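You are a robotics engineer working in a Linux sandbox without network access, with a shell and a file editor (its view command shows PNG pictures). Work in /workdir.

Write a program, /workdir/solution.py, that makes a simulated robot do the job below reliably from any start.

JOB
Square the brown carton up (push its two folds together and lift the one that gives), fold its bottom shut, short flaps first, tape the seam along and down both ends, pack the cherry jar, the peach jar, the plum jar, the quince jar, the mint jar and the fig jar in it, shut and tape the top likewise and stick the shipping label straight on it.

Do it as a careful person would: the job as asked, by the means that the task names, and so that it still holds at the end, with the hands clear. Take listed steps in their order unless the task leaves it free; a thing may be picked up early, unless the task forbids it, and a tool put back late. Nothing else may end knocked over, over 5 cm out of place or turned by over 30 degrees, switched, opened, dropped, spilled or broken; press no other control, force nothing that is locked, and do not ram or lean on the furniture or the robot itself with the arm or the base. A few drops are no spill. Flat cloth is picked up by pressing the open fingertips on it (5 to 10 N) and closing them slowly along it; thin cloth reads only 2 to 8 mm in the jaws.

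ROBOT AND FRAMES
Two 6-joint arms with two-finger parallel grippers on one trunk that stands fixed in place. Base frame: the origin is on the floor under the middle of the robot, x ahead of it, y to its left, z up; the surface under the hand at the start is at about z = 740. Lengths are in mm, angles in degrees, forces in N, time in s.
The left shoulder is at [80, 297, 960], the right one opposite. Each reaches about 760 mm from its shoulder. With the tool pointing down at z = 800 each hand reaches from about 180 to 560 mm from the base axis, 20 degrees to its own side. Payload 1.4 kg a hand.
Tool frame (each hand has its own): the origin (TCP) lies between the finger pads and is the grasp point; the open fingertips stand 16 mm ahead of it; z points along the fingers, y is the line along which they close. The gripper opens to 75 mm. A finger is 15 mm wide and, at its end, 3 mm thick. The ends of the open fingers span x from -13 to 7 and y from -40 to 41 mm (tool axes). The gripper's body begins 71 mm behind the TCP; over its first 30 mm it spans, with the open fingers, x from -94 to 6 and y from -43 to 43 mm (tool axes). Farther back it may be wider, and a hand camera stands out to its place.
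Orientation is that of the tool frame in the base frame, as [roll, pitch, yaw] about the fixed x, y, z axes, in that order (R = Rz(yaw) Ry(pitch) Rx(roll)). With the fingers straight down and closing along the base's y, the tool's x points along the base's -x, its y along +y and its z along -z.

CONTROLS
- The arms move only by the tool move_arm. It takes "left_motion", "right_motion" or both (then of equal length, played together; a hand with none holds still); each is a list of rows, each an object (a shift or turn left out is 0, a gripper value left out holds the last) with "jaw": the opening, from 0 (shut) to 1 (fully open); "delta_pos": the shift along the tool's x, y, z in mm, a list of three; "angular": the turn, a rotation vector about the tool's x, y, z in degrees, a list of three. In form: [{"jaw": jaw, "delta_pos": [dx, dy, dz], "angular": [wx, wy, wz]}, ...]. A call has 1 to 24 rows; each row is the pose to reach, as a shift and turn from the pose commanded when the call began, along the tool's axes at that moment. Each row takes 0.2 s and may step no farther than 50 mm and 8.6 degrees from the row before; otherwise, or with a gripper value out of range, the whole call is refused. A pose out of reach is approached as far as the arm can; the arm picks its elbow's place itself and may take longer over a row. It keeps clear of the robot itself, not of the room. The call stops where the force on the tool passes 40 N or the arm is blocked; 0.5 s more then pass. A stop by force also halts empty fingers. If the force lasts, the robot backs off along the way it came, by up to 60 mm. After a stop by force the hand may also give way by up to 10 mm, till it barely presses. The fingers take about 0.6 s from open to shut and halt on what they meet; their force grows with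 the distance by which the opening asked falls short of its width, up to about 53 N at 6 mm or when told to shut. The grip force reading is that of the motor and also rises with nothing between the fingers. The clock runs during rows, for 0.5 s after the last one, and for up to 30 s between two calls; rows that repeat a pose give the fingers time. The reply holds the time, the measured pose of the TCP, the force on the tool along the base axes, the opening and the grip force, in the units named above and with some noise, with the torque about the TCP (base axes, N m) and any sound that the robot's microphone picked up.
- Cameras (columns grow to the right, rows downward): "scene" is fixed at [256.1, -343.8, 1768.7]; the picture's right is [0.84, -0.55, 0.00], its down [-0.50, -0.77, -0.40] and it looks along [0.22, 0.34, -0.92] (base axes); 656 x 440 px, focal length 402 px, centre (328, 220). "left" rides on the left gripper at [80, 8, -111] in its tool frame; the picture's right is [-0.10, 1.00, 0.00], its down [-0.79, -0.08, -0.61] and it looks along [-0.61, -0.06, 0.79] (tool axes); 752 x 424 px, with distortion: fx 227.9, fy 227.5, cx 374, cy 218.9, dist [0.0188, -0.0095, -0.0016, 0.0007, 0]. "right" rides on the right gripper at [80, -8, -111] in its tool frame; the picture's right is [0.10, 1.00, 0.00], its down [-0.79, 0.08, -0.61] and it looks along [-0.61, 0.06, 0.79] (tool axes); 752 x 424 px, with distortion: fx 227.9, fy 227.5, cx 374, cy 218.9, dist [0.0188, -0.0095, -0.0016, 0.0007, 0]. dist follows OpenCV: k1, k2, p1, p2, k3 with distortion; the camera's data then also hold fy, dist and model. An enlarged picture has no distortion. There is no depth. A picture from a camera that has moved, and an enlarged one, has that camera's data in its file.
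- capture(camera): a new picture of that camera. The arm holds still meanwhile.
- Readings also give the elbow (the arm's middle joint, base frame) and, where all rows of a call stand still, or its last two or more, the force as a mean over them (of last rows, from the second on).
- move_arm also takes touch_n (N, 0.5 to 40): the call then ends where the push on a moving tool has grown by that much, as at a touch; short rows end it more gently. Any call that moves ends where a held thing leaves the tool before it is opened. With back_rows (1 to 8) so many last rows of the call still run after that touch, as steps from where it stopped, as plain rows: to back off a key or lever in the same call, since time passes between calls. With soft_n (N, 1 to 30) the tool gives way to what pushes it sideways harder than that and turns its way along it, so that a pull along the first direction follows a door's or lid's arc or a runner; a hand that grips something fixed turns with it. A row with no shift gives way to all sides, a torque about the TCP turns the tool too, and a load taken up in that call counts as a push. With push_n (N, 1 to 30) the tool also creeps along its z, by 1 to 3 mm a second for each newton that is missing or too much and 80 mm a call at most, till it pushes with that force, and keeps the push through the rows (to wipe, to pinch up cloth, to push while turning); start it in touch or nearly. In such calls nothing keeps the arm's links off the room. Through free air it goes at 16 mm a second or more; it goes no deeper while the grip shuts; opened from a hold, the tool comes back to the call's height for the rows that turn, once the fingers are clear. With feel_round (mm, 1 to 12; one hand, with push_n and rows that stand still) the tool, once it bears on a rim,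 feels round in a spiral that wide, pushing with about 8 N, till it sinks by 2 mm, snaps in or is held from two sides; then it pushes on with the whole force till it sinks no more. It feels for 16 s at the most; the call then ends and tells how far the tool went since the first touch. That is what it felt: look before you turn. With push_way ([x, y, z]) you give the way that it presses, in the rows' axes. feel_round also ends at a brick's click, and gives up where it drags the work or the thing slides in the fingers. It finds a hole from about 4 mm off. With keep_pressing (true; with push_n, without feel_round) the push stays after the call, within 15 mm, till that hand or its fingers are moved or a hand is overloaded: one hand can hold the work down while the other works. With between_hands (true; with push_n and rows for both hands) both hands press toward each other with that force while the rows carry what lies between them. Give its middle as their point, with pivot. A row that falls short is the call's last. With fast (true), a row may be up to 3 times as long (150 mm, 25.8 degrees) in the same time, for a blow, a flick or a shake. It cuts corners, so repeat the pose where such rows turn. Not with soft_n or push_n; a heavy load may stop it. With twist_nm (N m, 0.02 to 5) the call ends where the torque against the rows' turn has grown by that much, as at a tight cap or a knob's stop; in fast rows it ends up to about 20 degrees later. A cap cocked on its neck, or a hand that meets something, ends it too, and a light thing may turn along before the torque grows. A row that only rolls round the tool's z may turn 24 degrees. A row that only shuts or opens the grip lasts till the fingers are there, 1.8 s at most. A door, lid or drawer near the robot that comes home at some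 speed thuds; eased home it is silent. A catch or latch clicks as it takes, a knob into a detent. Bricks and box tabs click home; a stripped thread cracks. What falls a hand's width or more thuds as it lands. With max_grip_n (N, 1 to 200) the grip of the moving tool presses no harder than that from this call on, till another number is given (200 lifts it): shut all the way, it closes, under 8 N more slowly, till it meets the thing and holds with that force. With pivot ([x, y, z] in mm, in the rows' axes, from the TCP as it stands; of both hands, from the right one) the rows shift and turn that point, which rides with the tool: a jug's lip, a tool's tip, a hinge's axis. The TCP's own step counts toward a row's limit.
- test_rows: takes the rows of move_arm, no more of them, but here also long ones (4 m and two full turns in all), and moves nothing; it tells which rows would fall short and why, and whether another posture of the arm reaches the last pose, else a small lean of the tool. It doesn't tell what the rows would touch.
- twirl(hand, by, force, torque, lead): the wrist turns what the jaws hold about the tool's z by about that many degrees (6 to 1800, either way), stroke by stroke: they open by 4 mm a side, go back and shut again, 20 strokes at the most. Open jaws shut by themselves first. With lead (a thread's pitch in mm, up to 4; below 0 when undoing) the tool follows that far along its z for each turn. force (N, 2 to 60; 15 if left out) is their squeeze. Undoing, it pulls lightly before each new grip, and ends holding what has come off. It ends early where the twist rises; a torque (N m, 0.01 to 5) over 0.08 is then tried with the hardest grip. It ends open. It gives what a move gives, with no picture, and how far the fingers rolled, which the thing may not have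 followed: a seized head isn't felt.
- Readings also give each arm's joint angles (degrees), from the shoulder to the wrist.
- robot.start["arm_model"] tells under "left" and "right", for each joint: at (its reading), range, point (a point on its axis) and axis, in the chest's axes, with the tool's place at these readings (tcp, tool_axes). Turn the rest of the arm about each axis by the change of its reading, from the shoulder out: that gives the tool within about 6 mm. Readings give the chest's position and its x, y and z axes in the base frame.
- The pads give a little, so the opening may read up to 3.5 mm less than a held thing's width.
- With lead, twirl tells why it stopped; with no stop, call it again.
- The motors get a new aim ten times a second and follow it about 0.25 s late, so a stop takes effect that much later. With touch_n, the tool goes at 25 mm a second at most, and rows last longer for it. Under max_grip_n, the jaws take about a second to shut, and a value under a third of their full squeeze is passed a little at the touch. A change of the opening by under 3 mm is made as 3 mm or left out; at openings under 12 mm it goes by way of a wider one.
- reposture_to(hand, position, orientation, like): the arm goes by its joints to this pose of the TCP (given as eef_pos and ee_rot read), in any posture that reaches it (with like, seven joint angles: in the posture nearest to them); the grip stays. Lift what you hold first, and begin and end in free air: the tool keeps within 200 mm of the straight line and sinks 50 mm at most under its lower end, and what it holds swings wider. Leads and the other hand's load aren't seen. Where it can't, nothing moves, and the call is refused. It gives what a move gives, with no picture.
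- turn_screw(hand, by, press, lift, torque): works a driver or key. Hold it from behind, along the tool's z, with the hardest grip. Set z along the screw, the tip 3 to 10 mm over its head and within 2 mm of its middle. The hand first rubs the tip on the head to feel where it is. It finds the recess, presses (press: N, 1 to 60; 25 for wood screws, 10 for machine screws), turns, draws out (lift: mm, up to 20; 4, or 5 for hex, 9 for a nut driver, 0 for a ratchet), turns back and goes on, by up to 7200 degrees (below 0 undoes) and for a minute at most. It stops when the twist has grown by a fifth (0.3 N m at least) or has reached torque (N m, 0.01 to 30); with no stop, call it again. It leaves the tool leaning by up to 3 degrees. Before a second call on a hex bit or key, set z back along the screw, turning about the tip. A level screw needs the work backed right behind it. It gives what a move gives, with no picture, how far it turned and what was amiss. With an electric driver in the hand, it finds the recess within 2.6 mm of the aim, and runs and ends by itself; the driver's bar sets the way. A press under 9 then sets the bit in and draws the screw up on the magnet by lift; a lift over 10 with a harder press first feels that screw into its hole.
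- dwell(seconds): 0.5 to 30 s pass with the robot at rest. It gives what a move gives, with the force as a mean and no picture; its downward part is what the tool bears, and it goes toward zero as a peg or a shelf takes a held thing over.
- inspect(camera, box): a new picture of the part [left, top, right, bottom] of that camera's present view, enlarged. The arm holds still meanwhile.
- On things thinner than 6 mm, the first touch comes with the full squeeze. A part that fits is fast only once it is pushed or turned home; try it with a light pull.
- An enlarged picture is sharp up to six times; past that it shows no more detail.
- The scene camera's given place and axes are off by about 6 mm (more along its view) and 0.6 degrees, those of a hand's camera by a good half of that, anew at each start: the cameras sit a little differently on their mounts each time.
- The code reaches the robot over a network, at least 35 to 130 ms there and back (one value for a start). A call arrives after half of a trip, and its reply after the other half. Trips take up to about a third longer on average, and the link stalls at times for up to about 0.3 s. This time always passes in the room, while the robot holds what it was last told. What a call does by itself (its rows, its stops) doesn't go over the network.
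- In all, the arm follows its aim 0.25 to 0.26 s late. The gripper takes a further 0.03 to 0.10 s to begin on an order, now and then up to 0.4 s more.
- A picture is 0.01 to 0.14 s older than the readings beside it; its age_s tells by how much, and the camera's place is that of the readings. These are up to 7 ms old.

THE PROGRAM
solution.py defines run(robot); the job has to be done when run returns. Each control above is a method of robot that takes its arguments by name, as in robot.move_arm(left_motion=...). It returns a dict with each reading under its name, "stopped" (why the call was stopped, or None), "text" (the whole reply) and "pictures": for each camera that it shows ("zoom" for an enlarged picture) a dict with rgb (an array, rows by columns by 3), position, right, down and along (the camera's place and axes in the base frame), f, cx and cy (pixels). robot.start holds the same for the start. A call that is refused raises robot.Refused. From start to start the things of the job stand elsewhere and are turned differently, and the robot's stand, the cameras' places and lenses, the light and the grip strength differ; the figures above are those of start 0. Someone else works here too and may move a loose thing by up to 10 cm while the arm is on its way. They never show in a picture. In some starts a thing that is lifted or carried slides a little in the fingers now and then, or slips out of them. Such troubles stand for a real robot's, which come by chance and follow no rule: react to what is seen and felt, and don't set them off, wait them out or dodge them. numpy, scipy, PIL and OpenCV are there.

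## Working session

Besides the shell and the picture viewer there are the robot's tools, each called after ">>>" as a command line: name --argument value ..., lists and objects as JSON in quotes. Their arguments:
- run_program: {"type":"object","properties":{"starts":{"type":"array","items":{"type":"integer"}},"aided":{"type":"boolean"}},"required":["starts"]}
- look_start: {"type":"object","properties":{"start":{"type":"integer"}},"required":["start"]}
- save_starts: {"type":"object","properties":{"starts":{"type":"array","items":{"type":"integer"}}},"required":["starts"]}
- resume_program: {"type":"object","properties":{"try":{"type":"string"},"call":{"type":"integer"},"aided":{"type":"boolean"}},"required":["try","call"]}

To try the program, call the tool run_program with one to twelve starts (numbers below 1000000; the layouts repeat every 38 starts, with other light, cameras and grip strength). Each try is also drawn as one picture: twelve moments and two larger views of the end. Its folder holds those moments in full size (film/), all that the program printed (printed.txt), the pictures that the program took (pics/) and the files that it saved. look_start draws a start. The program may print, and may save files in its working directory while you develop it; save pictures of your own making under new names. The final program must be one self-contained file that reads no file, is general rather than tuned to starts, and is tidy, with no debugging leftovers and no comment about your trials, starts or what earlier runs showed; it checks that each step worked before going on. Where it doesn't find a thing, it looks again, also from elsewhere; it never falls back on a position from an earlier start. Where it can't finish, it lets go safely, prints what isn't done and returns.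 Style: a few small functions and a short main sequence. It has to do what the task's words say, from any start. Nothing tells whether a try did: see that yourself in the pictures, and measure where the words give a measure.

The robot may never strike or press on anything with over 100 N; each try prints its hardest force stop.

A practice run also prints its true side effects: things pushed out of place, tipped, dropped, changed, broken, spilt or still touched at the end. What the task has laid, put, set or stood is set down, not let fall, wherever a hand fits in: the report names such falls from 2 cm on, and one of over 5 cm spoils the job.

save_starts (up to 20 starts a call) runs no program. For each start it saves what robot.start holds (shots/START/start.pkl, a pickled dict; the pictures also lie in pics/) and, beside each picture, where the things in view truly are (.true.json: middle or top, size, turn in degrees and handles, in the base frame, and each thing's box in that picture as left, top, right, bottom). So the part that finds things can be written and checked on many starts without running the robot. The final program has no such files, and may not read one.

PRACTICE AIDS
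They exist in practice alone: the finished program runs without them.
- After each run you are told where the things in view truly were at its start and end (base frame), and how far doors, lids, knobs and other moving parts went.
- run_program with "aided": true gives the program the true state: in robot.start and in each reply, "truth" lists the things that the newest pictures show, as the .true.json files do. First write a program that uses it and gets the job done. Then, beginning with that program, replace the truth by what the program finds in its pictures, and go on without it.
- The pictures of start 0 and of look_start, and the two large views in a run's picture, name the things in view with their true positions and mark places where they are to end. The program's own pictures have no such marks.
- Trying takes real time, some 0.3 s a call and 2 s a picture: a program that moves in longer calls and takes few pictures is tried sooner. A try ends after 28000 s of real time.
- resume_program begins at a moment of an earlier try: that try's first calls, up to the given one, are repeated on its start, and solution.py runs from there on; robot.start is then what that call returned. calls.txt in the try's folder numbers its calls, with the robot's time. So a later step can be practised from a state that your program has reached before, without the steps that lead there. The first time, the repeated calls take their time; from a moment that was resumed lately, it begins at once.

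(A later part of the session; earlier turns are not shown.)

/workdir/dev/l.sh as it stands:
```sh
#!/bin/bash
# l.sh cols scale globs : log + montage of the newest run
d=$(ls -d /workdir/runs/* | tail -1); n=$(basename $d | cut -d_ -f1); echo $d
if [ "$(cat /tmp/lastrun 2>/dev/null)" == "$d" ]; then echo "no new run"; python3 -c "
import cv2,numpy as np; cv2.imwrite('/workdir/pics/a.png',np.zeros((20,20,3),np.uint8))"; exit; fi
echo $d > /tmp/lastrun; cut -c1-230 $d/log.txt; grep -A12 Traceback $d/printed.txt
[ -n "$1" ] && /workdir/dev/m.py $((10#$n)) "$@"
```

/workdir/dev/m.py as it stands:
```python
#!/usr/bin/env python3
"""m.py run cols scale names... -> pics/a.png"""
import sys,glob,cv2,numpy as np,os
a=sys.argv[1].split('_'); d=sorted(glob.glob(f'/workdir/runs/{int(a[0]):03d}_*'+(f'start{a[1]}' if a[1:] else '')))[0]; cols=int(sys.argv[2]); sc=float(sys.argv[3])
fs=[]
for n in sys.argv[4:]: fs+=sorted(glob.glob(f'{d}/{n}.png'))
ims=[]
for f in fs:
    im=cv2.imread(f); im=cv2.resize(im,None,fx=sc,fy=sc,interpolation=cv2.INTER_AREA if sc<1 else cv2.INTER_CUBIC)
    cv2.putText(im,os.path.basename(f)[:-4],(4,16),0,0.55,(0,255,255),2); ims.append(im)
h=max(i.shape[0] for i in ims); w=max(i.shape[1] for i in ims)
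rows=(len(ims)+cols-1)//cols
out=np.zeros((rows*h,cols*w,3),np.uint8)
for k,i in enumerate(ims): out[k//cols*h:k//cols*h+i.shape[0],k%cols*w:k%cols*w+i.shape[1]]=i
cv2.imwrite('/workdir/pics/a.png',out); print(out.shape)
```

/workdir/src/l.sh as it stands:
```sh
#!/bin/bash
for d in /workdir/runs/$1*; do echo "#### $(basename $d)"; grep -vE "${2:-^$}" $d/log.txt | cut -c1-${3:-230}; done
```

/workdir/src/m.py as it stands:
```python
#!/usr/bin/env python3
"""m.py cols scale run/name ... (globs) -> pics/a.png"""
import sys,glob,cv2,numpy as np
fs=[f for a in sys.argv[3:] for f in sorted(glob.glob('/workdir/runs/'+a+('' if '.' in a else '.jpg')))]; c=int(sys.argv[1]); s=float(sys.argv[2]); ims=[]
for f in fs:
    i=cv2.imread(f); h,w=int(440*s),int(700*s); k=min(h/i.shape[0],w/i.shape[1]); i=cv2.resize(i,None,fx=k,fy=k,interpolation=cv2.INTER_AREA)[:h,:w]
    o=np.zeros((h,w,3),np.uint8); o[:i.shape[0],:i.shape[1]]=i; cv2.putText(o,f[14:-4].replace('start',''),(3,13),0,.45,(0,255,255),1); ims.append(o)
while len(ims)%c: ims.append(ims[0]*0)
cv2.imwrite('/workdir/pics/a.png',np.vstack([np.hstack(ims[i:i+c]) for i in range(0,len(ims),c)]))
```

>>> run_program --starts '[0,20,26,9,32]' --aided true

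```text
start 0: the program ran to its end; ended at 382 s after 210 calls; force stops 4, the hardest at 40 N; side effects: none; picture: runs/062_start0/film.png
truly, at the start (base frame, mm): cherry jar middle [309.0, 326.0, 770.0], turned 97.0 degrees; brown carton inside top [446.0, 82.0, 818.0], turned -100.0 degrees; peach jar middle [533.0, 352.0, 770.0], turned -122.0 degrees; plum jar middle [638.0, 96.0, 770.0], turned 178.0 degrees; quince jar middle [450.0, 271.0, 770.0], turned -102.0 degrees; mint jar middle [346.0, 230.0, 770.0], turned -161.0 degrees; fig jar middle [637.0, 280.0, 770.0], turned -55.0 degrees; shipping label middle [539.0, -456.0, 815.0], turned -91.0 degrees; brown carton back bottom flap middle [376.0, -58.0, 751.0], turned to 0.0 degrees (shut 90.0, open 0.0); brown carton front bottom flap middle [402.0, 90.0, 742.0], turned to 0.0 degrees (shut 90.0, open 0.0); brown carton back wall middle [458.0, -72.0, 751.0], turned to 178.0 degrees (shut 90.0, open 0.0); brown carton left bottom flap middle [412.0, 124.0, 748.0], turned to 0.0 degrees (shut 90.0, open 0.0); brown carton left wall middle [491.0, 110.0, 748.0], turned to 2.0 degrees (shut 90.0, open 0.0); brown carton back top flap middle [541.0, -87.0, 751.0], turned to 0.0 degrees (shut 90.0, open 0.0); brown carton front top flap middle [567.0, 60.0, 742.0], turned to 0.0 degrees (shut 90.0, open 0.0); brown carton left top flap middle [570.0, 96.0, 748.0], turned to 0.0 degrees (shut 90.0, open 0.0)
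truly, at the end (base frame, mm): brown carton middle [503.0, 80.0, 742.0], turned -85.0 degrees; cherry jar middle [309.0, 326.0, 770.0], turned 97.0 degrees; brown carton inside top [464.0, 76.0, 818.0], turned -85.0 degrees; peach jar middle [376.0, 462.0, 770.0], turned -69.0 degrees; quince jar middle [468.0, 401.0, 770.0], turned -8.0 degrees; shipping label middle [538.0, -459.0, 815.0], turned -89.0 degrees; brown carton left wall middle [500.0, 115.0, 748.0], turned to 2.0 degrees (shut 90.0, open 0.0); brown carton back bottom flap middle [433.0, -77.0, 751.0], turned to 0.4 degrees (shut 90.0, open 0.0); brown carton right bottom flap middle [440.0, -111.0, 744.0], turned to -0.0 degrees (shut 90.0, open 0.0); brown carton left top flap middle [580.0, 122.0, 748.0], turned to 0.0 degrees (shut 90.0, open 0.0); brown carton front top flap middle [587.0, 87.0, 742.0], turned to 0.0 degrees (shut 90.0, open 0.0); brown carton left bottom flap middle [421.0, 108.0, 748.0], turned to 0.0 degrees (shut 90.0, open 0.0); brown carton front bottom flap middle [420.0, 73.0, 742.0], turned to 0.1 degrees (shut 90.0, open 0.0); brown carton back wall middle [516.0, -69.0, 751.0], turned to 178.0 degrees (shut 90.0, open 0.0); brown carton right wall middle [520.0, -105.0, 744.0], turned to 2.0 degrees (shut 90.0, open 0.0); brown carton back top flap middle [600.0, -62.0, 751.0], turned to 0.0 degrees (shut 90.0, open 0.0)
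truly, parts that move: brown carton back bottom flap turns from 90 (shut) to 0 (open) degrees: 0 at the start, 0 to 0.4 on the way, 0.4 at the end; brown carton front bottom flap turns from 90 (shut) to 0 (open) degrees: 0 at the start, 0 to 0.1 on the way, 0.1 at the end; brown carton back wall turns from 90 (shut) to 0 (open) degrees: 178 at the start, 178 to 178 on the way, 178 at the end; brown carton left bottom flap turns from 90 (shut) to 0 (open) degrees: 0 at the start, 0 to 0 on the way, 0 at the end; brown carton left wall turns from 90 (shut) to 0 (open) degrees: 2 at the start, 2 to 2 on the way, 2 at the end; brown carton back top flap turns from 90 (shut) to 0 (open) degrees: 0 at the start, 0 to 0 on the way, 0 at the end; brown carton front top flap turns from 90 (shut) to 0 (open) degrees: 0 at the start, 0 to 0 on the way, 0 at the end; brown carton left top flap turns from 90 (shut) to 0 (open) degrees: 0 at the start, 0 to 0 on the way, 0 at the end

start 20: the program ran to its end; ended at 367 s after 196 calls; force stops 2, the hardest at 45 N; side effects: post carton left top is still touched; post carton back bottom is still touched; picture: runs/062_start20/film.png
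truly, at the start (base frame, mm): brown carton middle [332.0, 91.0, 742.0], turned -91.0 degrees; cherry jar middle [275.0, 354.0, 770.0], turned -71.0 degrees; brown carton inside top [292.0, 92.0, 818.0], turned -91.0 degrees; peach jar middle [254.0, 262.0, 770.0], turned 62.0 degrees; plum jar middle [521.0, 45.0, 770.0], turned -31.0 degrees; quince jar middle [483.0, 268.0, 770.0], turned -106.0 degrees; mint jar middle [578.0, 239.0, 770.0], turned -171.0 degrees; fig jar middle [507.0, 446.0, 770.0], turned 176.0 degrees; shipping label middle [386.0, -473.0, 815.0], turned -109.0 degrees; brown carton back bottom flap middle [244.0, -57.0, 751.0], turned to 0.0 degrees (shut 90.0, open 0.0); brown carton back wall middle [328.0, -59.0, 751.0], turned to 178.0 degrees (shut 90.0, open 0.0); brown carton front bottom flap middle [248.0, 93.0, 742.0], turned to 0.0 degrees (shut 90.0, open 0.0); brown carton left bottom flap middle [253.0, 128.0, 748.0], turned to 0.0 degrees (shut 90.0, open 0.0); brown carton left wall middle [332.0, 126.0, 748.0], turned to 2.0 degrees (shut 90.0, open 0.0); brown carton back top flap middle [412.0, -61.0, 751.0], turned to 0.0 degrees (shut 90.0, open 0.0); brown carton front top flap middle [415.0, 89.0, 742.0], turned to 0.0 degrees (shut 90.0, open 0.0)
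truly, at the end (base frame, mm): brown carton middle [304.0, 194.0, 742.0], turned -54.0 degrees; cherry jar middle [275.0, 354.0, 770.0], turned -71.0 degrees; brown carton inside top [272.0, 171.0, 819.0], turned -54.0 degrees; peach jar middle [285.0, 548.0, 770.0], turned 154.0 degrees; plum jar middle [411.0, 544.0, 770.0], turned 114.0 degrees; quince jar middle [359.0, 492.0, 770.0], turned -52.0 degrees; mint jar middle [345.0, 585.0, 770.0], turned -168.0 degrees; fig jar middle [453.0, 469.0, 770.0], turned 152.0 degrees; shipping label middle [386.0, -473.0, 815.0], turned -109.0 degrees; brown carton back bottom flap middle [323.0, 23.0, 750.0], turned to 0.6 degrees (shut 90.0, open 0.0); brown carton front top flap middle [372.0, 242.0, 742.0], turned to -0.0 degrees (shut 90.0, open 0.0); brown carton right bottom flap middle [347.0, -3.0, 744.0], turned to -0.2 degrees (shut 90.0, open 0.0); brown carton left top flap middle [348.0, 269.0, 748.0], turned to 0.4 degrees (shut 90.0, open 0.0); brown carton back wall middle [391.0, 72.0, 751.0], turned to 178.0 degrees (shut 90.0, open 0.0); brown carton left wall middle [283.0, 222.0, 748.0], turned to 2.0 degrees (shut 90.0, open 0.0); brown carton back top flap middle [459.0, 121.0, 751.0], turned to 0.0 degrees (shut 90.0, open 0.0)
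truly, parts that move: brown carton back bottom flap turns from 90 (shut) to 0 (open) degrees: 0 at the start, 0 to 0.7 on the way, 0.6 at the end; brown carton back wall turns from 90 (shut) to 0 (open) degrees: 178 at the start, 178 to 178 on the way, 178 at the end; brown carton front bottom flap turns from 90 (shut) to 0 (open) degrees: 0 at the start, 0 to 0.1 on the way, 0.1 at the end; brown carton left bottom flap turns from 90 (shut) to 0 (open) degrees: 0 at the start, 0 to 0 on the way, 0 at the end; brown carton left wall turns from 90 (shut) to 0 (open) degrees: 2 at the start, 2 to 2 on the way, 2 at the end; brown carton back top flap turns from 90 (shut) to 0 (open) degrees: 0 at the start, 0 to 0 on the way, 0 at the end; brown carton front top flap turns from 90 (shut) to 0 (open) degrees: 0 at the start, -0.1 to 0 on the way, -0 at the end; brown carton left top flap turns from 90 (shut) to 0 (open) degrees: 0 at the start, 0 to 0.4 on the way, 0.4 at the end

start 26: the program ran to its end; ended at 352 s after 190 calls; force stops 4, the hardest at 40 N; side effects: none; picture: runs/062_start26/film.png
truly, at the start (base frame, mm): brown carton middle [404.0, 137.0, 742.0], turned -6.0 degrees; cherry jar middle [219.0, 383.0, 770.0], turned -173.0 degrees; brown carton inside top [400.0, 97.0, 818.0], turned -6.0 degrees; peach jar middle [452.0, 282.0, 770.0], turned -17.0 degrees; plum jar middle [504.0, 387.0, 770.0], turned 65.0 degrees; quince jar middle [395.0, 496.0, 770.0], turned 178.0 degrees; mint jar middle [281.0, 467.0, 770.0], turned -178.0 degrees; fig jar middle [552.0, 299.0, 770.0], turned 111.0 degrees; shipping label middle [389.0, -399.0, 815.0], turned -102.0 degrees; brown carton left bottom flap middle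 [361.0, 61.0, 748.0], turned to 0.0 degrees (shut 90.0, open 0.0); brown carton left wall middle [369.0, 140.0, 748.0], turned to 2.0 degrees (shut 90.0, open 0.0); brown carton front bottom flap middle [396.0, 53.0, 742.0], turned to 0.0 degrees (shut 90.0, open 0.0); brown carton left top flap middle [377.0, 220.0, 748.0], turned to 0.0 degrees (shut 90.0, open 0.0); brown carton front top flap middle [413.0, 220.0, 742.0], turned to 0.0 degrees (shut 90.0, open 0.0); brown carton back bottom flap middle [545.0, 39.0, 751.0], turned to 0.0 degrees (shut 90.0, open 0.0); brown carton back wall middle [553.0, 122.0, 751.0], turned to 178.0 degrees (shut 90.0, open 0.0)
truly, at the end (base frame, mm): brown carton middle [389.0, 185.0, 742.0], turned -55.0 degrees; cherry jar middle [219.0, 383.0, 770.0], turned -173.0 degrees; brown carton inside top [356.0, 162.0, 818.0], turned -55.0 degrees; peach jar middle [310.0, 551.0, 770.0], turned 0.0 degrees; plum jar middle [463.0, 443.0, 770.0], turned 43.0 degrees; quince jar middle [395.0, 496.0, 770.0], turned 178.0 degrees; mint jar middle [281.0, 467.0, 770.0], turned -178.0 degrees; fig jar middle [382.0, 579.0, 770.0], turned -73.0 degrees; shipping label middle [389.0, -399.0, 815.0], turned -102.0 degrees; brown carton left wall middle [368.0, 213.0, 748.0], turned to 2.0 degrees (shut 90.0, open 0.0); brown carton back bottom flap middle [407.0, 14.0, 751.0], turned to 0.4 degrees (shut 90.0, open 0.0); brown carton right bottom flap middle [431.0, -12.0, 744.0], turned to -0.0 degrees (shut 90.0, open 0.0); brown carton left top flap middle [433.0, 260.0, 748.0], turned to 0.2 degrees (shut 90.0, open 0.0); brown carton front top flap middle [457.0, 233.0, 742.0], turned to 0.0 degrees (shut 90.0, open 0.0);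 brown carton left bottom flap middle [303.0, 167.0, 748.0], turned to 0.0 degrees (shut 90.0, open 0.0); brown carton front bottom flap middle [320.0, 136.0, 742.0], turned to 0.1 degrees (shut 90.0, open 0.0)
truly, parts that move: brown carton left bottom flap turns from 90 (shut) to 0 (open) degrees: 0 at the start, 0 to 0 on the way, 0 at the end; brown carton left wall turns from 90 (shut) to 0 (open) degrees: 2 at the start, 2 to 2 on the way, 2 at the end; brown carton front bottom flap turns from 90 (shut) to 0 (open) degrees: 0 at the start, 0 to 0.1 on the way, 0.1 at the end; brown carton left top flap turns from 90 (shut) to 0 (open) degrees: 0 at the start, 0 to 0.5 on the way, 0.2 at the end; brown carton front top flap turns from 90 (shut) to 0 (open) degrees: 0 at the start, -0.1 to 0 on the way, 0 at the end; brown carton back bottom flap turns from 90 (shut) to 0 (open) degrees: 0 at the start, 0 to 0.7 on the way, 0.4 at the end; brown carton back wall turns from 90 (shut) to 0 (open) degrees: 178 at the start, 178 to 178 on the way, 178 at the end; brown carton right bottom flap turns from 90 (shut) to 0 (open) degrees: -0 at the start, -0.2 to -0 on the way, -0 at the end

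start 9: the program ran to its end; ended at 337 s after 181 calls; force stops 4, the hardest at 40 N; side effects: none; picture: runs/062_start9/film.png
truly, at the start (base frame, mm): brown carton middle [508.0, 115.0, 742.0], turned -87.0 degrees; cherry jar middle [434.0, 298.0, 770.0], turned 159.0 degrees; brown carton inside top [468.0, 113.0, 818.0], turned -87.0 degrees; peach jar middle [330.0, 244.0, 770.0], turned -130.0 degrees; plum jar middle [525.0, 525.0, 770.0], turned -178.0 degrees; quince jar middle [695.0, 195.0, 770.0], turned 15.0 degrees; mint jar middle [350.0, 395.0, 770.0], turned -92.0 degrees; fig jar middle [594.0, 511.0, 770.0], turned -88.0 degrees; shipping label middle [552.0, -402.0, 815.0], turned -97.0 degrees; brown carton back bottom flap middle [433.0, -39.0, 751.0], turned to 0.0 degrees (shut 90.0, open 0.0); brown carton right bottom flap middle [439.0, -74.0, 744.0], turned to -0.0 degrees (shut 90.0, open 0.0); brown carton front bottom flap middle [424.0, 110.0, 742.0], turned to 0.0 degrees (shut 90.0, open 0.0); brown carton left bottom flap middle [426.0, 146.0, 748.0], turned to 0.0 degrees (shut 90.0, open 0.0); brown carton back wall middle [516.0, -35.0, 751.0], turned to 178.0 degrees (shut 90.0, open 0.0); brown carton left wall middle [506.0, 150.0, 748.0], turned to 2.0 degrees (shut 90.0, open 0.0); brown carton back top flap middle [600.0, -30.0, 751.0], turned to 0.0 degrees (shut 90.0, open 0.0)
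truly, at the end (base frame, mm): brown carton middle [508.0, 115.0, 742.0], turned -87.0 degrees; cherry jar middle [425.0, 338.0, 770.0], turned -133.0 degrees; brown carton inside top [468.0, 112.0, 818.0], turned -87.0 degrees; peach jar middle [470.0, 398.0, 770.0], turned -29.0 degrees; plum jar middle [350.0, 504.0, 770.0], turned 100.0 degrees; quince jar middle [407.0, 552.0, 770.0], turned 137.0 degrees; mint jar middle [350.0, 395.0, 770.0], turned -92.0 degrees; fig jar middle [457.0, 472.0, 770.0], turned -39.0 degrees; shipping label middle [552.0, -402.0, 815.0], turned -97.0 degrees; brown carton left wall middle [506.0, 150.0, 748.0], turned to 2.0 degrees (shut 90.0, open 0.0); brown carton back bottom flap middle [433.0, -40.0, 751.0], turned to 0.0 degrees (shut 90.0, open 0.0); brown carton right bottom flap middle [439.0, -75.0, 744.0], turned to -0.0 degrees (shut 90.0, open 0.0); brown carton left top flap middle [586.0, 154.0, 748.0], turned to 0.0 degrees (shut 90.0, open 0.0); brown carton front top flap middle [591.0, 119.0, 742.0], turned to 0.0 degrees (shut 90.0, open 0.0); brown carton left bottom flap middle [426.0, 145.0, 748.0], turned to 0.0 degrees (shut 90.0, open 0.0); brown carton front bottom flap middle [424.0, 110.0, 742.0], turned to 0.0 degrees (shut 90.0, open 0.0)
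truly, parts that move: brown carton back bottom flap turns from 90 (shut) to 0 (open) degrees: 0 at the start, 0 to 0 on the way, 0 at the end; brown carton right bottom flap turns from 90 (shut) to 0 (open) degrees: -0 at the start, -0 to -0 on the way, -0 at the end; brown carton front bottom flap turns from 90 (shut) to 0 (open) degrees: 0 at the start, 0 to 0 on the way, 0 at the end; brown carton left bottom flap turns from 90 (shut) to 0 (open) degrees: 0 at the start, 0 to 0 on the way, 0 at the end; brown carton back wall turns from 90 (shut) to 0 (open) degrees: 178 at the start, 178 to 178 on the way, 178 at the end; brown carton left wall turns from 90 (shut) to 0 (open) degrees: 2 at the start, 2 to 2 on the way, 2 at the end; brown carton back top flap turns from 90 (shut) to 0 (open) degrees: 0 at the start, 0 to 0 on the way, 0 at the end; brown carton left top flap turns from 90 (shut) to 0 (open) degrees: 0 at the start, 0 to 0 on the way, 0 at the end

start 32: the program ran to its end; ended at 229 s after 117 calls; force stops 0; side effects: none; picture: runs/062_start32/film.png
truly, at the start (base frame, mm): brown carton middle [390.0, 24.0, 742.0], turned -88.0 degrees; cherry jar middle [618.0, 273.0, 770.0], turned 179.0 degrees; brown carton inside top [351.0, 23.0, 818.0], turned -88.0 degrees; peach jar middle [366.0, 334.0, 770.0], turned -26.0 degrees; plum jar middle [424.0, 235.0, 770.0], turned -174.0 degrees; quince jar middle [470.0, 327.0, 770.0], turned -26.0 degrees; mint jar middle [669.0, -120.0, 770.0], turned -150.0 degrees; fig jar middle [515.0, 418.0, 770.0], turned 50.0 degrees; shipping label middle [560.0, -513.0, 815.0], turned -93.0 degrees; brown carton back bottom flap middle [311.0, -128.0, 751.0], turned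 to 0.0 degrees (shut 90.0, open 0.0); brown carton front bottom flap middle [306.0, 21.0, 742.0], turned to 0.0 degrees (shut 90.0, open 0.0); brown carton left bottom flap middle [309.0, 57.0, 748.0], turned to 0.0 degrees (shut 90.0, open 0.0); brown carton back wall middle [395.0, -126.0, 751.0], turned to 178.0 degrees (shut 90.0, open 0.0); brown carton left wall middle [389.0, 59.0, 748.0], turned to 2.0 degrees (shut 90.0, open 0.0); brown carton back top flap middle [479.0, -123.0, 751.0], turned to 0.0 degrees (shut 90.0, open 0.0); brown carton front top flap middle [474.0, 27.0, 742.0], turned to 0.0 degrees (shut 90.0, open 0.0)
truly, at the end (base frame, mm): brown carton middle [390.0, 24.0, 742.0], turned -88.0 degrees; cherry jar middle [430.0, 522.0, 770.0], turned -125.0 degrees; brown carton inside top [351.0, 23.0, 818.0], turned -88.0 degrees; peach jar middle [366.0, 334.0, 770.0], turned -26.0 degrees; plum jar middle [361.0, 500.0, 770.0], turned -143.0 degrees; quince jar middle [515.0, 263.0, 770.0], turned -32.0 degrees; mint jar middle [351.0, 262.0, 770.0], turned -118.0 degrees; fig jar middle [482.0, 448.0, 770.0], turned 10.0 degrees; shipping label middle [560.0, -513.0, 815.0], turned -93.0 degrees; brown carton left bottom flap middle [309.0, 57.0, 748.0], turned to 0.0 degrees (shut 90.0, open 0.0); brown carton left wall middle [389.0, 59.0, 748.0], turned to 2.0 degrees (shut 90.0, open 0.0); brown carton left top flap middle [469.0, 62.0, 748.0], turned to 0.0 degrees (shut 90.0, open 0.0); brown carton front bottom flap middle [306.0, 21.0, 742.0], turned to 0.0 degrees (shut 90.0, open 0.0); brown carton front top flap middle [474.0, 27.0, 742.0], turned to 0.0 degrees (shut 90.0, open 0.0); brown carton back bottom flap middle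 [311.0, -128.0, 751.0], turned to 0.0 degrees (shut 90.0, open 0.0); brown carton back wall middle [395.0, -126.0, 751.0], turned to 178.0 degrees (shut 90.0, open 0.0)
truly, parts that move: brown carton back bottom flap turns from 90 (shut) to 0 (open) degrees: 0 at the start, 0 to 0 on the way, 0 at the end; brown carton front bottom flap turns from 90 (shut) to 0 (open) degrees: 0 at the start, 0 to 0 on the way, 0 at the end; brown carton left bottom flap turns from 90 (shut) to 0 (open) degrees: 0 at the start, 0 to 0 on the way, 0 at the end; brown carton back wall turns from 90 (shut) to 0 (open) degrees: 178 at the start, 178 to 178 on the way, 178 at the end; brown carton left wall turns from 90 (shut) to 0 (open) degrees: 2 at the start, 2 to 2 on the way, 2 at the end; brown carton back top flap turns from 90 (shut) to 0 (open) degrees: 0 at the start, 0 to 0 on the way, 0 at the end; brown carton front top flap turns from 90 (shut) to 0 (open) degrees: 0 at the start, 0 to 0 on the way, 0 at the end; brown carton left top flap turns from 90 (shut) to 0 (open) degrees: 0 at the start, 0 to 0 on the way, 0 at the end
```

```bash
cd /workdir/src; ./l.sh 062 'hook_f|open_t|stand_|drag:|STOP|^ \[[0-9]*\] \|' 200
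```

```text
#### 062_start0
== 0 survey call 0 t 0
 c [470 -1 -10] b [702 -47 4] g [554 -294 3] l [535 -451 0] edge 250 [[309.0, 323.0], [530.0, 347.0], [447.0, 268.0], [631.0, 276.0], [632.0, 96.0], [348.0, 227.0]]
== 1 clear_jars call 47 t 93
TROUBLE 1 the jar is not in the fingers take:1046 < clear_jars:1103
 [52] tr1 est [470 -1 -10 178 0 0 0 0] btf:0 fbf:0 ftf:0 lbf:0 ltf:0 lw:2 rtf:-0
 truth {'cherry': [309.0, 326.0, 770.0], 'peach': [533.0, 352.0, 770.0], 'plum': [658.0, 182.0, 770.0], 'quince': [450.0, 271.0, 770.0], 'mint': [346.0, 230.0, 770.0], 'fig': [637.0, 280.0, 770.0], 'l
 put jar l [649 180 0] -> [405 545 122] w 48.7
 put jar l [630 281 0] -> [330 545 31] w 48.7
 put jar l [349 229 0] -> [450 470 112] w 48.9
 put jar l [530 353 0] -> [375 455 51] w 48.9
 put jar l [449 270 0] -> [465 395 92] w 48.7
== 2 park_gun call 109 t 230
 put tape gun r [553 -296 4] -> [470 -585 30] w 21.8
== 3 square_up call 119 t 252
 shift ['left', 'right'] to [510 0] 7 ease 18
 at [510 5 5] ease 18
 [150] tr2 est [510 5 5 178 0 0 0 0] bbf:0 bw:178 fbf:0 ftf:0 lbf:0 ltf:0 lw:2 rbf:-0
 at [509 3 5] ease 18
 [171] tr3 est [509 3 5 178 0 0 0 0] bbf:0 bw:178 fbf:0 ftf:0 lbf:0 ltf:0 lw:2 rbf:-0
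 at [510 2 5] ease 18
 [190] tr4 est [510 2 5 178 0 0 0 0] bbf:0 bw:178 fbf:0 ftf:0 lbf:0 ltf:0 lw:2 rbf:-0
 at [510 3 5] ease 18
 [209] tr5 est [510 3 5 178 0 0 0 0] bbf:0 bw:178 fbf:0 ftf:0 lbf:0 ltf:0 lw:2 rbf:-0
FAILED Trouble('square_up') attempt:1715
 [210] fail est [510 3 5 178 0 0 0 0] bbf:0 bw:178 fbf:0 ftf:0 lbf:0 ltf:0 lw:2 rbf:-0
#### 062_start20
== 0 survey call 0 t 0
 c [326 14 -2] b [572 -36 -0] g [366 -237 4] l [379 -472 -20] edge 150 [[256.0, 260.0], [272.0, 353.0], [479.0, 266.0], [516.0, 43.0], [572.0, 236.0], [503.0, 440.0]]
== 1 clear_jars call 47 t 95
 put jar l [528 -30 0] -> [405 545 145] w 49.0
 put jar l [576 239 0] -> [345 590 4] w 48.8
 put jar l [505 448 0] -> [450 470 -23] w 48.8
 put jar l [250 264 0] -> [285 545 90] w 49.0
 put jar l [479 271 0] -> [360 485 52] w 48.8
== 2 park_gun call 97 t 212
 put tape gun r [369 -235 4] -> [365 -615 40] w 21.9
== 3 square_up call 107 t 236
 shift ['left', 'right'] to [360 20] 38 ease 0
 [119] tr1 est [326 14 -2 178 0 0 0 0] btf:0 bw:178 fbf:0 lbf:0 ltf:0 lw:2 rbf:0
 shift ['left', 'right'] to [360 140] 38 ease 2
 [139] tr2 est [330 21 13 178 0 0 0 0] bbf:0 btf:0 bw:178 ftf:0 lbf:0 ltf:0 lw:2
 shift ['left', 'right'] to [360 140] 38 ease 2
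 [159] tr3 est [332 19 12 178 0 0 0 0] bbf:0 btf:0 bw:178 ftf:0 lbf:0 ltf:0 lw:2
 shift ['left', 'right'] to [360 140] 38 ease 2
 shift ['left', 'right'] to [360 140] 38 ease 2
 [195] tr4 est [348 130 35 178 0 0 0 0] bbf:1 btf:0 bw:178 ftf:-0 ltf:0 lw:2 rbf:-0
FAILED Trouble('square_up') attempt:1715
 [196] fail est [348 130 35 178 0 0 0 0] bbf:1 btf:0 bw:178 ftf:-0 ltf:0 lw:2 rbf:-0
#### 062_start26
== 0 survey call 0 t 0
 c [486 132 85] b [681 122 -3] g [508 -240 5] l [400 -396 -12] edge 201 [[229.0, 380.0], [457.0, 281.0], [291.0, 461.0], [554.0, 300.0], [506.0, 386.0], [398.0, 492.0]]
== 1 clear_jars call 47 t 93
 put jar l [560 303 0] -> [390 575 175] w 49.0
 put jar l [456 283 0] -> [315 545 18] w 48.6
 put jar l [509 391 0] -> [465 440 -22] w 49.0
== 2 park_gun call 75 t 170
 put tape gun r [508 -241 5] -> [380 -570 40] w 21.8
== 3 square_up call 85 t 193
 shift ['left', 'right'] to [435 140] 30 ease 18
 shift ['left', 'right'] to [435 120] 30 ease 18
 at [442 124 36] ease 18
 [132] tr1 est [442 124 36 178 0 0 0 0] bbf:0 fbf:0 ftf:0 lbf:0 ltf:0 lw:2 rbf:-0
 at [442 123 36] ease 18
 [151] tr2 est [442 123 36 178 0 0 0 0] bbf:0 fbf:0 ftf:0 lbf:0 ltf:0 lw:2 rbf:-0
 at [443 123 36] ease 18
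 [170] tr3 est [443 123 36 178 0 0 0 0] bbf:0 fbf:0 ftf:0 lbf:0 ltf:0 lw:2 rbf:-0
 at [443 123 36] ease 18
 [189] tr4 est [443 123 36 178 0 0 0 0] bbf:0 fbf:0 ftf:0 lbf:0 ltf:0 lw:2 rbf:-0
FAILED Trouble('square_up') attempt:1715
 [190] fail est [443 123 36 178 0 0 0 0] bbf:0 fbf:0 ftf:0 lbf:0 ltf:0 lw:2 rbf:-0
#### 062_start32
== 0 survey call 0 t 0
 c [381 -53 2] b [720 -111 1] g [558 -340 3] l [545 -508 -3] edge 282 [[354.0, 328.0], [411.0, 233.0], [457.0, 322.0], [501.0, 410.0], [602.0, 268.0], [653.0, -123.0]]
== 1 clear_jars call 47 t 96
 put jar l [600 273 0] -> [420 515 -26] w 48.7
TROUBLE 1 stopped in row 5 (left hand): the held thing left travel:887 < put:1057 < store_jar:1090 < clear_jars:1104
 [55] tr1 est [381 -53 2 178 0 0 0 0] bbf:0 btf:0 bw:178 ftf:0 lbf:0 ltf:0 lw:2
 truth {'cherry': [589.0, 305.0, 770.0], 'peach': [366.0, 334.0, 770.0], 'plum': [424.0, 235.0, 770.0], 'quince': [470.0, 327.0, 770.0], 'mint': [669.0, -120.0, 770.0], 'fig': [515.0, 418.0, 770.0], '
 put jar l [576 307 -21] -> [420 515 38] w 48.5
 put jar l [410 236 0] -> [345 500 31] w 49.0
 put jar l [501 418 0] -> [465 440 -40] w 49.0
 put jar r [655 -124 0] -> [330 260 35] w 48.7
TROUBLE 2 a pose was out of reach put:1060 < store_jar:1090 < clear_jars:1104
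 [104] tr2 est [384 -54 2 178 0 0 0 0] bbf:0 bw:178 fbf:0 ftf:0 lbf:0 ltf:0 lw:2
TROUBLE 3 a pose was out of reach back_off:1684 < recover:1694
 [110] tr3 est [384 -54 2 178 0 0 0 0] bbf:0 bw:178 fbf:0 ftf:0 lbf:0 ltf:0 lw:2
TROUBLE 4 a pose was out of reach back_off:1684 < recover:1694
 [116] tr4 est [384 -54 2 178 0 0 0 0] bbf:0 bw:178 fbf:0 ftf:0 lbf:0 ltf:0 lw:2
FAILED Trouble('clear_jars') attempt:1715
 [117] fail est [384 -54 2 178 0 0 0 0] bbf:0 bw:178 fbf:0 ftf:0 lbf:0 ltf:0 lw:2
#### 062_start9
== 0 survey call 0 t 0
 c [512 44 3] b [743 15 -1] g [580 -234 7] l [550 -398 -7] edge 292 [[332.0, 246.0], [350.0, 391.0], [434.0, 298.0], [519.0, 518.0], [589.0, 504.0], [693.0, 196.0]]
== 1 clear_jars call 47 t 95
 put jar l [685 203 0] -> [405 545 118] w 48.6
 put jar l [585 510 0] -> [450 470 48] w 48.6
 put jar l [527 524 0] -> [345 500 279] w 48.6
 put jar l [329 247 0] -> [465 395 100] w 48.6
 put jar l [433 301 0] -> [420 335 67] w 48.6
== 2 park_gun call 96 t 213
 put tape gun r [580 -234 7] -> [410 -585 40] w 21.7
== 3 square_up call 106 t 236
 at [512 44 3] ease 18
 [119] tr1 est [512 44 3 178 0 0 0 0] bbf:0 fbf:0 ftf:0 lbf:0 ltf:0 lw:2 rbf:-0
 at [515 42 3] ease 18
 [138] tr2 est [515 42 3 178 0 0 0 0] bbf:0 fbf:0 ftf:0 lbf:0 ltf:0 lw:2 rbf:-0
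 at [515 42 3] ease 18
 [159] tr3 est [515 42 3 178 0 0 0 0] bbf:0 fbf:0 ftf:0 lbf:0 ltf:0 lw:2 rbf:-0
 at [515 42 3] ease 18
 [180] tr4 est [515 42 3 178 0 0 0 0] bbf:0 fbf:0 ftf:0 lbf:0 ltf:0 lw:2 rbf:-0
FAILED Trouble('square_up') attempt:1715
 [181] fail est [515 42 3 178 0 0 0 0] bbf:0 fbf:0 ftf:0 lbf:0 ltf:0 lw:2 rbf:-0
```

```bash
cd /workdir/src; ./l.sh 062_start9 | sed -n '/== 3/,+14p' | cut -c1-210; ./l.sh 062_start0 | sed -n '/== 3/,+16p' | cut -c1-210;  ./l.sh 062_start20 | grep -E 'STOP|TROUB|drag' | cut -c1-260; ./l.sh 062_start32 "x^" 330 | grep -A2 -E 'STOP' | tail -12; grep -n "def hook" -A45 ../dev/s2.py | head -70
```

```text
== 3 square_up call 106 t 236
 at [512 44 3] ease 18
 [112] hook_f:1331 | l [507 135 769] off [3 -0 2] r[-0 -0 -1] P[1 -3 -5] w0.0 | r [374 -39 766] off [1 -0 2] r[-1 -1 0] P[5 2 -4] w22.0
 [114] hook_f:1331 | l [506 132 764] off [2 -3 -3] r[-1 -1 -1] P[0 0 -14] w0.0
 [116] hook_f:1332 | r [385 -37 766] off [-1 2 4] r[-0 -1 1] P[13 4 -13] w21.7
 [117] STOP stopped in row 2 (right hand): the force on the tool passed its limit at 40 N (the re []
TROUBLE 1 stopped in row 2 (right hand): the force on the to hook_flap:1333 < square_up:1389
 [118] | l [507 131 767] off [3 -4 0] r[-2 -1 -1] P[0 -1 -16] w0.0 | r [385 -35 766] off [-1 1 0] r[-0 0 0] P[2 0 -1] w22.0
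 [119] tr1 est [512 44 3 178 0 0 0 0] bbf:0 fbf:0 ftf:0 lbf:0 ltf:0 lw:2 rbf:-0
 at [515 42 3] ease 18
 [133] hook_f:1331 | l [520 116 790] off [13 -17 23] r[-7 -2 2] P[1 -2 -16] w0.0 | r [375 -42 765] off [0 -1 1] r[-1 -1 -0] P[7 3 -6] w22.0
 [135] hook_f:1331 | l [512 126 768] off [5 -7 2] r[-3 -0 2] P[-0 0 -16] w0.0
 [136] STOP stopped in row 3 (right hand): the force on the tool passed its limit at 40 N (the re []
TROUBLE 2 stopped in row 3 (right hand): the force on the to hook_flap:1332 < square_up:1389
 [137] | l [511 127 767] off [4 -6 1] r[-3 0 2] P[0 -0 -15] w0.0 | r [384 -37 766] off [-1 2 0] r[0 -0 0] P[1 0 -1] w22.0
== 3 square_up call 119 t 252
 shift ['left', 'right'] to [510 0] 7 ease 18
 [125] drag:1182 | l [535 130 770] off [-0 -3 4] r[-1 -0 -1] P[2 -3 -6] w0.0 | r [392 -121 767] off [1 -2 1] r[-0 -0 -1] P[4 2 -7] w0.0
 [127] drag:1182 | l [539 129 768] off [3 -4 2] r[-1 -1 -1] P[1 -1 -9] w0.0 | r [394 -118 768] off [3 1 2] r[0 -1 -1] P[4 2 -13] w0.0
 [129] drag:1183 | l [530 146 767] off [-4 3 1] r[-0 1 1] P[4 -3 -11] w0.0 | r [452 -131 765] off [-19 9 -1] r[4 5 3] P[9 2 -21] w0.0
 [131] drag:1184 | l [537 145 770] off [4 2 4] r[0 -1 1] P[1 -1 -3] w0.0 | r [463 -133 767] off [-8 7 1] r[3 3 2] P[4 -0 -7] w0.0
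 [133] drag:1184 | l [536 144 806] off [2 0 -0] r[0 -0 1] P[-2 2 4] w0.0 | r [471 -135 807] off [0 5 1] r[1 0 1] P[-4 -3 6] w0.0
 at [510 5 5] ease 18
 [143] hook_f:1331 | l [499 95 768] off [-1 -1 2] r[0 0 0] P[2 -2 -5] w0.0 | r [375 -82 764] off [1 -0 1] r[-1 -0 0] P[4 2 -3] w22.1
 [145] hook_f:1331 | l [502 96 766] off [2 -0 -1] r[-1 0 2] P[1 -2 -19] w0.0
 [147] hook_f:1332 | r [385 -78 766] off [-1 3 3] r[0 -1 1] P[17 5 -18] w21.8
 [148] STOP stopped in row 3 (right hand): the force on the tool passed its limit at 40 N (the re []
TROUBLE 2 stopped in row 3 (right hand): the force on the to hook_flap:1333 < square_up:1389
 [149] | l [503 95 770] off [4 -1 3] r[-2 0 2] P[2 -2 -22] w0.0 | r [387 -76 766] off [0 0 0] r[0 0 -0] P[1 0 -1] w22.1
 [150] tr2 est [510 5 5 178 0 0 0 0] bbf:0 bw:178 fbf:0 ftf:0 lbf:0 ltf:0 lw:2 rbf:-0
 at [509 3 5] ease 18
 [164] hook_f:1331 | l [511 82 790] off [13 -13 23] r[-6 -2 1] P[3 -4 -20] w0.0 | r [373 -85 765] off [0 -1 1] r[-1 -0 0] P[4 2 -3] w22.1
 [113] drag:1182 | l [325 156 771] off [-4 -4 3] r[-1 1 0] P[1 -4 -7] w0.0 | r [317 -132 770] off [-1 -0 2] r[-0 1 -1] P[2 6 -13] w0.0
 [115] drag:1182 | l [326 157 769] off [-2 -3 1] r[-2 1 1] P[1 -3 -11] w0.0 | r [318 -132 769] off [-1 -1 2] r[0 0 -1] P[2 6 -19] w0.0
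 [116] STOP ["left hand out of reach, approached as far as the arm can: row 10 (row 10: the arm would meet the robot's body; short by 4.0 mm and 2.0 degrees)"]
TROUBLE 1 a pose was out of reach drag:1183 < bring:1258 < hook_flap:1327 < square_up:1389
 [133] drag:1182 | l [346 162 771] off [1 -5 4] r[-1 0 1] P[1 -2 -9] w0.0 | r [310 -125 770] off [-1 -2 2] r[-0 1 -1] P[3 8 -15] w0.0
 [135] drag:1182 | l [349 159 771] off [4 -7 3] r[-2 -0 2] P[1 0 -13] w0.0 | r [311 -125 769] off [-0 -1 1] r[-0 0 -1] P[3 6 -19] w0.0
 [136] STOP stopped in row 7 (right hand): the force on the tool passed its limit at 44 N (the re []
TROUBLE 2 stopped in row 7 (right hand): the force on the to drag:1183 < bring:1258 < hook_flap:1327 < square_up:1389
 [153] drag:1182 | l [349 165 770] off [-1 1 2] r[0 1 1] P[1 -5 -10] w0.0 | r [306 -126 770] off [-2 -1 2] r[0 1 -1] P[3 9 -18] w0.0
 [155] drag:1182 | l [354 157 771] off [4 -7 4] r[-2 -0 2] P[1 0 -13] w0.0 | r [308 -126 769] off [-1 -1 1] r[0 1 -1] P[3 7 -20] w0.0
 [156] STOP stopped in row 7 (right hand): the force on the tool passed its limit at 45 N (the re []
TROUBLE 3 stopped in row 7 (right hand): the force on the to drag:1183 < bring:1258 < hook_flap:1327 < square_up:1389
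 [173] drag:1182 | l [354 165 769] off [-0 3 2] r[1 1 1] P[1 -6 -12] w0.0 | r [304 -127 771] off [-1 -1 3] r[-0 1 -1] P[4 10 -19] w0.0
 [175] drag:1182 | l [354 165 768] off [-1 3 0] r[1 1 1] P[1 -4 -15] w0.0 | r [304 -127 769] off [-2 -1 2] r[0 1 -1] P[3 7 -21] w0.0
 [177] drag:1183 | l [307 268 771] off [-7 -10 3] r[-3 2 2] P[2 4 -8] w0.0 | r [369 -23 768] off [-32 -23 0] r[-4 8 1] P[4 9 -16] w0.0
 [179] drag:1184 | l [308 273 770] off [-6 -6 2] r[-2 2 2] P[2 1 -4] w0.0 | r [375 -17 770] off [-26 -17 2] r[-3 7 2] P[4 9 -10] w0.0
 [181] drag:1184 | l [316 280 807] off [2 2 -1] r[-0 -0 2] P[-3 4 8] w0.0 | r [399 3 808] off [-2 3 -0] r[1 0 2] P[-0 -2 3] w0.0
 [191] drag:1182 | l [399 248 770] off [-0 -0 2] r[-0 0 1] P[1 -3 -5] w0.0 | r [290 13 771] off [-0 -1 3] r[-0 0 -0] P[4 9 -17] w0.0
 [192] STOP ["right hand out of reach, approached as far as the arm can: row 1 (row 1: the arm would meet the robot's body; short by 6.0 mm and 1.0 degrees)"]
TROUBLE 4 a pose was out of reach drag:1182 < bring:1258 < hook_flap:1327 < square_up:1389
--
 [102] STOP ['right hand out of reach, approached as far as the arm can: row 3 (row 3: the arm would meet the other arm; short by 13.0 mm and 0.0 degrees)']
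TROUBLE 2 a pose was out of reach put:1060 < store_jar:1090 < clear_jars:1104
 [103] | l [273 231 1075] off [-2 -3 -3] r[0 0 -1] P[-3 1 6] w0.0 | r [334 246 817] off [-1 -0 -0] r[-0 0 -0] P[0 0 -0] w67.7
--
 [108] STOP ['right hand out of reach, approached as far as the arm can: row 4 (row 4: the arm would meet the other arm; short by 9.0 mm and 0.0 degrees)']
TROUBLE 3 a pose was out of reach back_off:1684 < recover:1694
 [109] | l [253 253 1116] off [-1 -0 0] r[-0 0 -0] P[0 -1 -1] w0.0 | r [329 246 863] off [0 1 1] r[0 -0 0] P[1 1 -1] w74.9
--
 [114] STOP ['right hand out of reach, approached as far as the arm can: row 1 (row 1: the arm would meet the other arm; short by 13.0 mm and 0.0 degrees)']
TROUBLE 4 a pose was out of reach back_off:1684 < recover:1694
 [115] | l [251 252 1116] off [-1 -0 -0] r[0 0 -0] P[0 -1 -1] w0.0 | r [328 244 865] off [0 -0 -0] r[-0 -0 -0] P[0 1 -1] w74.9
19:    def hook(x, z, jaw=22): return C @ held((x, -150, z), Rr, (7, jaw / 2, 16))
20-    def flap(th, dy=0, e=E):
21-        s, c = sc(th)
22-        return C @ held(vec(-46, dy - 150 * c, 5.3 + 150 * s) + rot(Y, e) @ vec(-48, 0, 0), skew(e))
23-    hold = lambda z: C @ held((0, 20, z), rot(X, -25) @ rot(Y, -10) @ DOWN)
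24-    g.move({L: hold(120), R: hook(-135, 120)}, jaw={L: 0, R: 22})
25-    g.move({L: hold(10), R: hook(-135, 3.5)}, push={L: (0, 0, -5)}, step=20); g.go(L, push=(0, 0, -15)); show(g)
26-    g.go(R, hook(-114, 3.5), step=5); show(g, 'at'); snap(g, 'a0', R)
27-    g.go(R, hook(-114, 17), hook(-100, 26), hook(-88, 34), step=4); show(g, 'in'); snap(g, 'a1', R)
28-    g.go(R, flap(2), jaw=0, step=3, hold=2); show(g, 'pinch'); snap(g, 'a2'); angles(g)
29-    mark(g, 'pinch')
30-    g.go(L, hold(40), stop(119, 30), stop(119, 0), push=(0, 0, 0), step=15); g.go(L, push=(0, 0, -8))
31-    g.go(R, flap(2, 6), push=way(0, 6, 0), step=3)
32-    g.go(R, *[flap(a, 6) for a in range(5, 31, 3)]); show(g, 30); snap(g, 'a3'); angles(g)
33-    g.go(R, *[flap(a, 6) for a in range(35, 91, 5)], push=way(0, 3, 0)); show(g, 90); snap(g, 'a4'); angles(g)
34-    g.move({L: [stop(119, 5), stop(113 + shift, 5)], R: [flap(90, 6), flap(90, shift)]}, push={L: way(0, -3, 0)}, step=12); show(g, 'over'); snap(g, 'a5'); angles(g)
35-    g.go(R, flap(95, shift), push=way(0, 2, -8), step=4)
36-    g.go(L, stop(143 + shift, 10), stop(240 + shift, 160), stop(270 + shift, 190), push=(0, 0, 0)); snap(g, 'a6'); angles(g)
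37-    g.go(R, *[flap(a, shift) for a in range(100, 151, 5)], push=(0, 0, -5)); show(g, 150); snap(g, 'a7'); angles(g)
38-    g.go(R, *[flap(a, shift) for a in range(145, 89, -5)], push=(0, 0, 0)); show(g, 90); truebox(g, 'a8')
39-    mark(g, 'square')
40-    B0 = lying(C @ pose((0, shift, 0)))
41-    grip = lambda e: inv(B0) @ flap(90, shift, e)
42-    def stage(s, yaw, e):
43-        return rested(pose(B0[:3, 3] + s * (goal[:3, 3] - B0[:3, 3]), rot(Z, yaw) @ rot(C[:3, 1], 90 * s) @ B0[:3, :3])) @ grip(e)
44-    g.go(R, *[stage(s, 0, E - (E + 12) * s) for s in np.linspace(.1, 1, 10)], step=15); show(g, 'up'); truebox(g, 'a9')
45-    g.go(R, *[moved(stage(1, -110 * s, -12 + 12 * s), (0, 0, 3)) for s in np.linspace(.1, 1, 10)], stage(1, -110, 3), step=15); truebox(g, 'b0')
46-    g.grip(R, 30); g.shift(R, (0, 0, 50))
```

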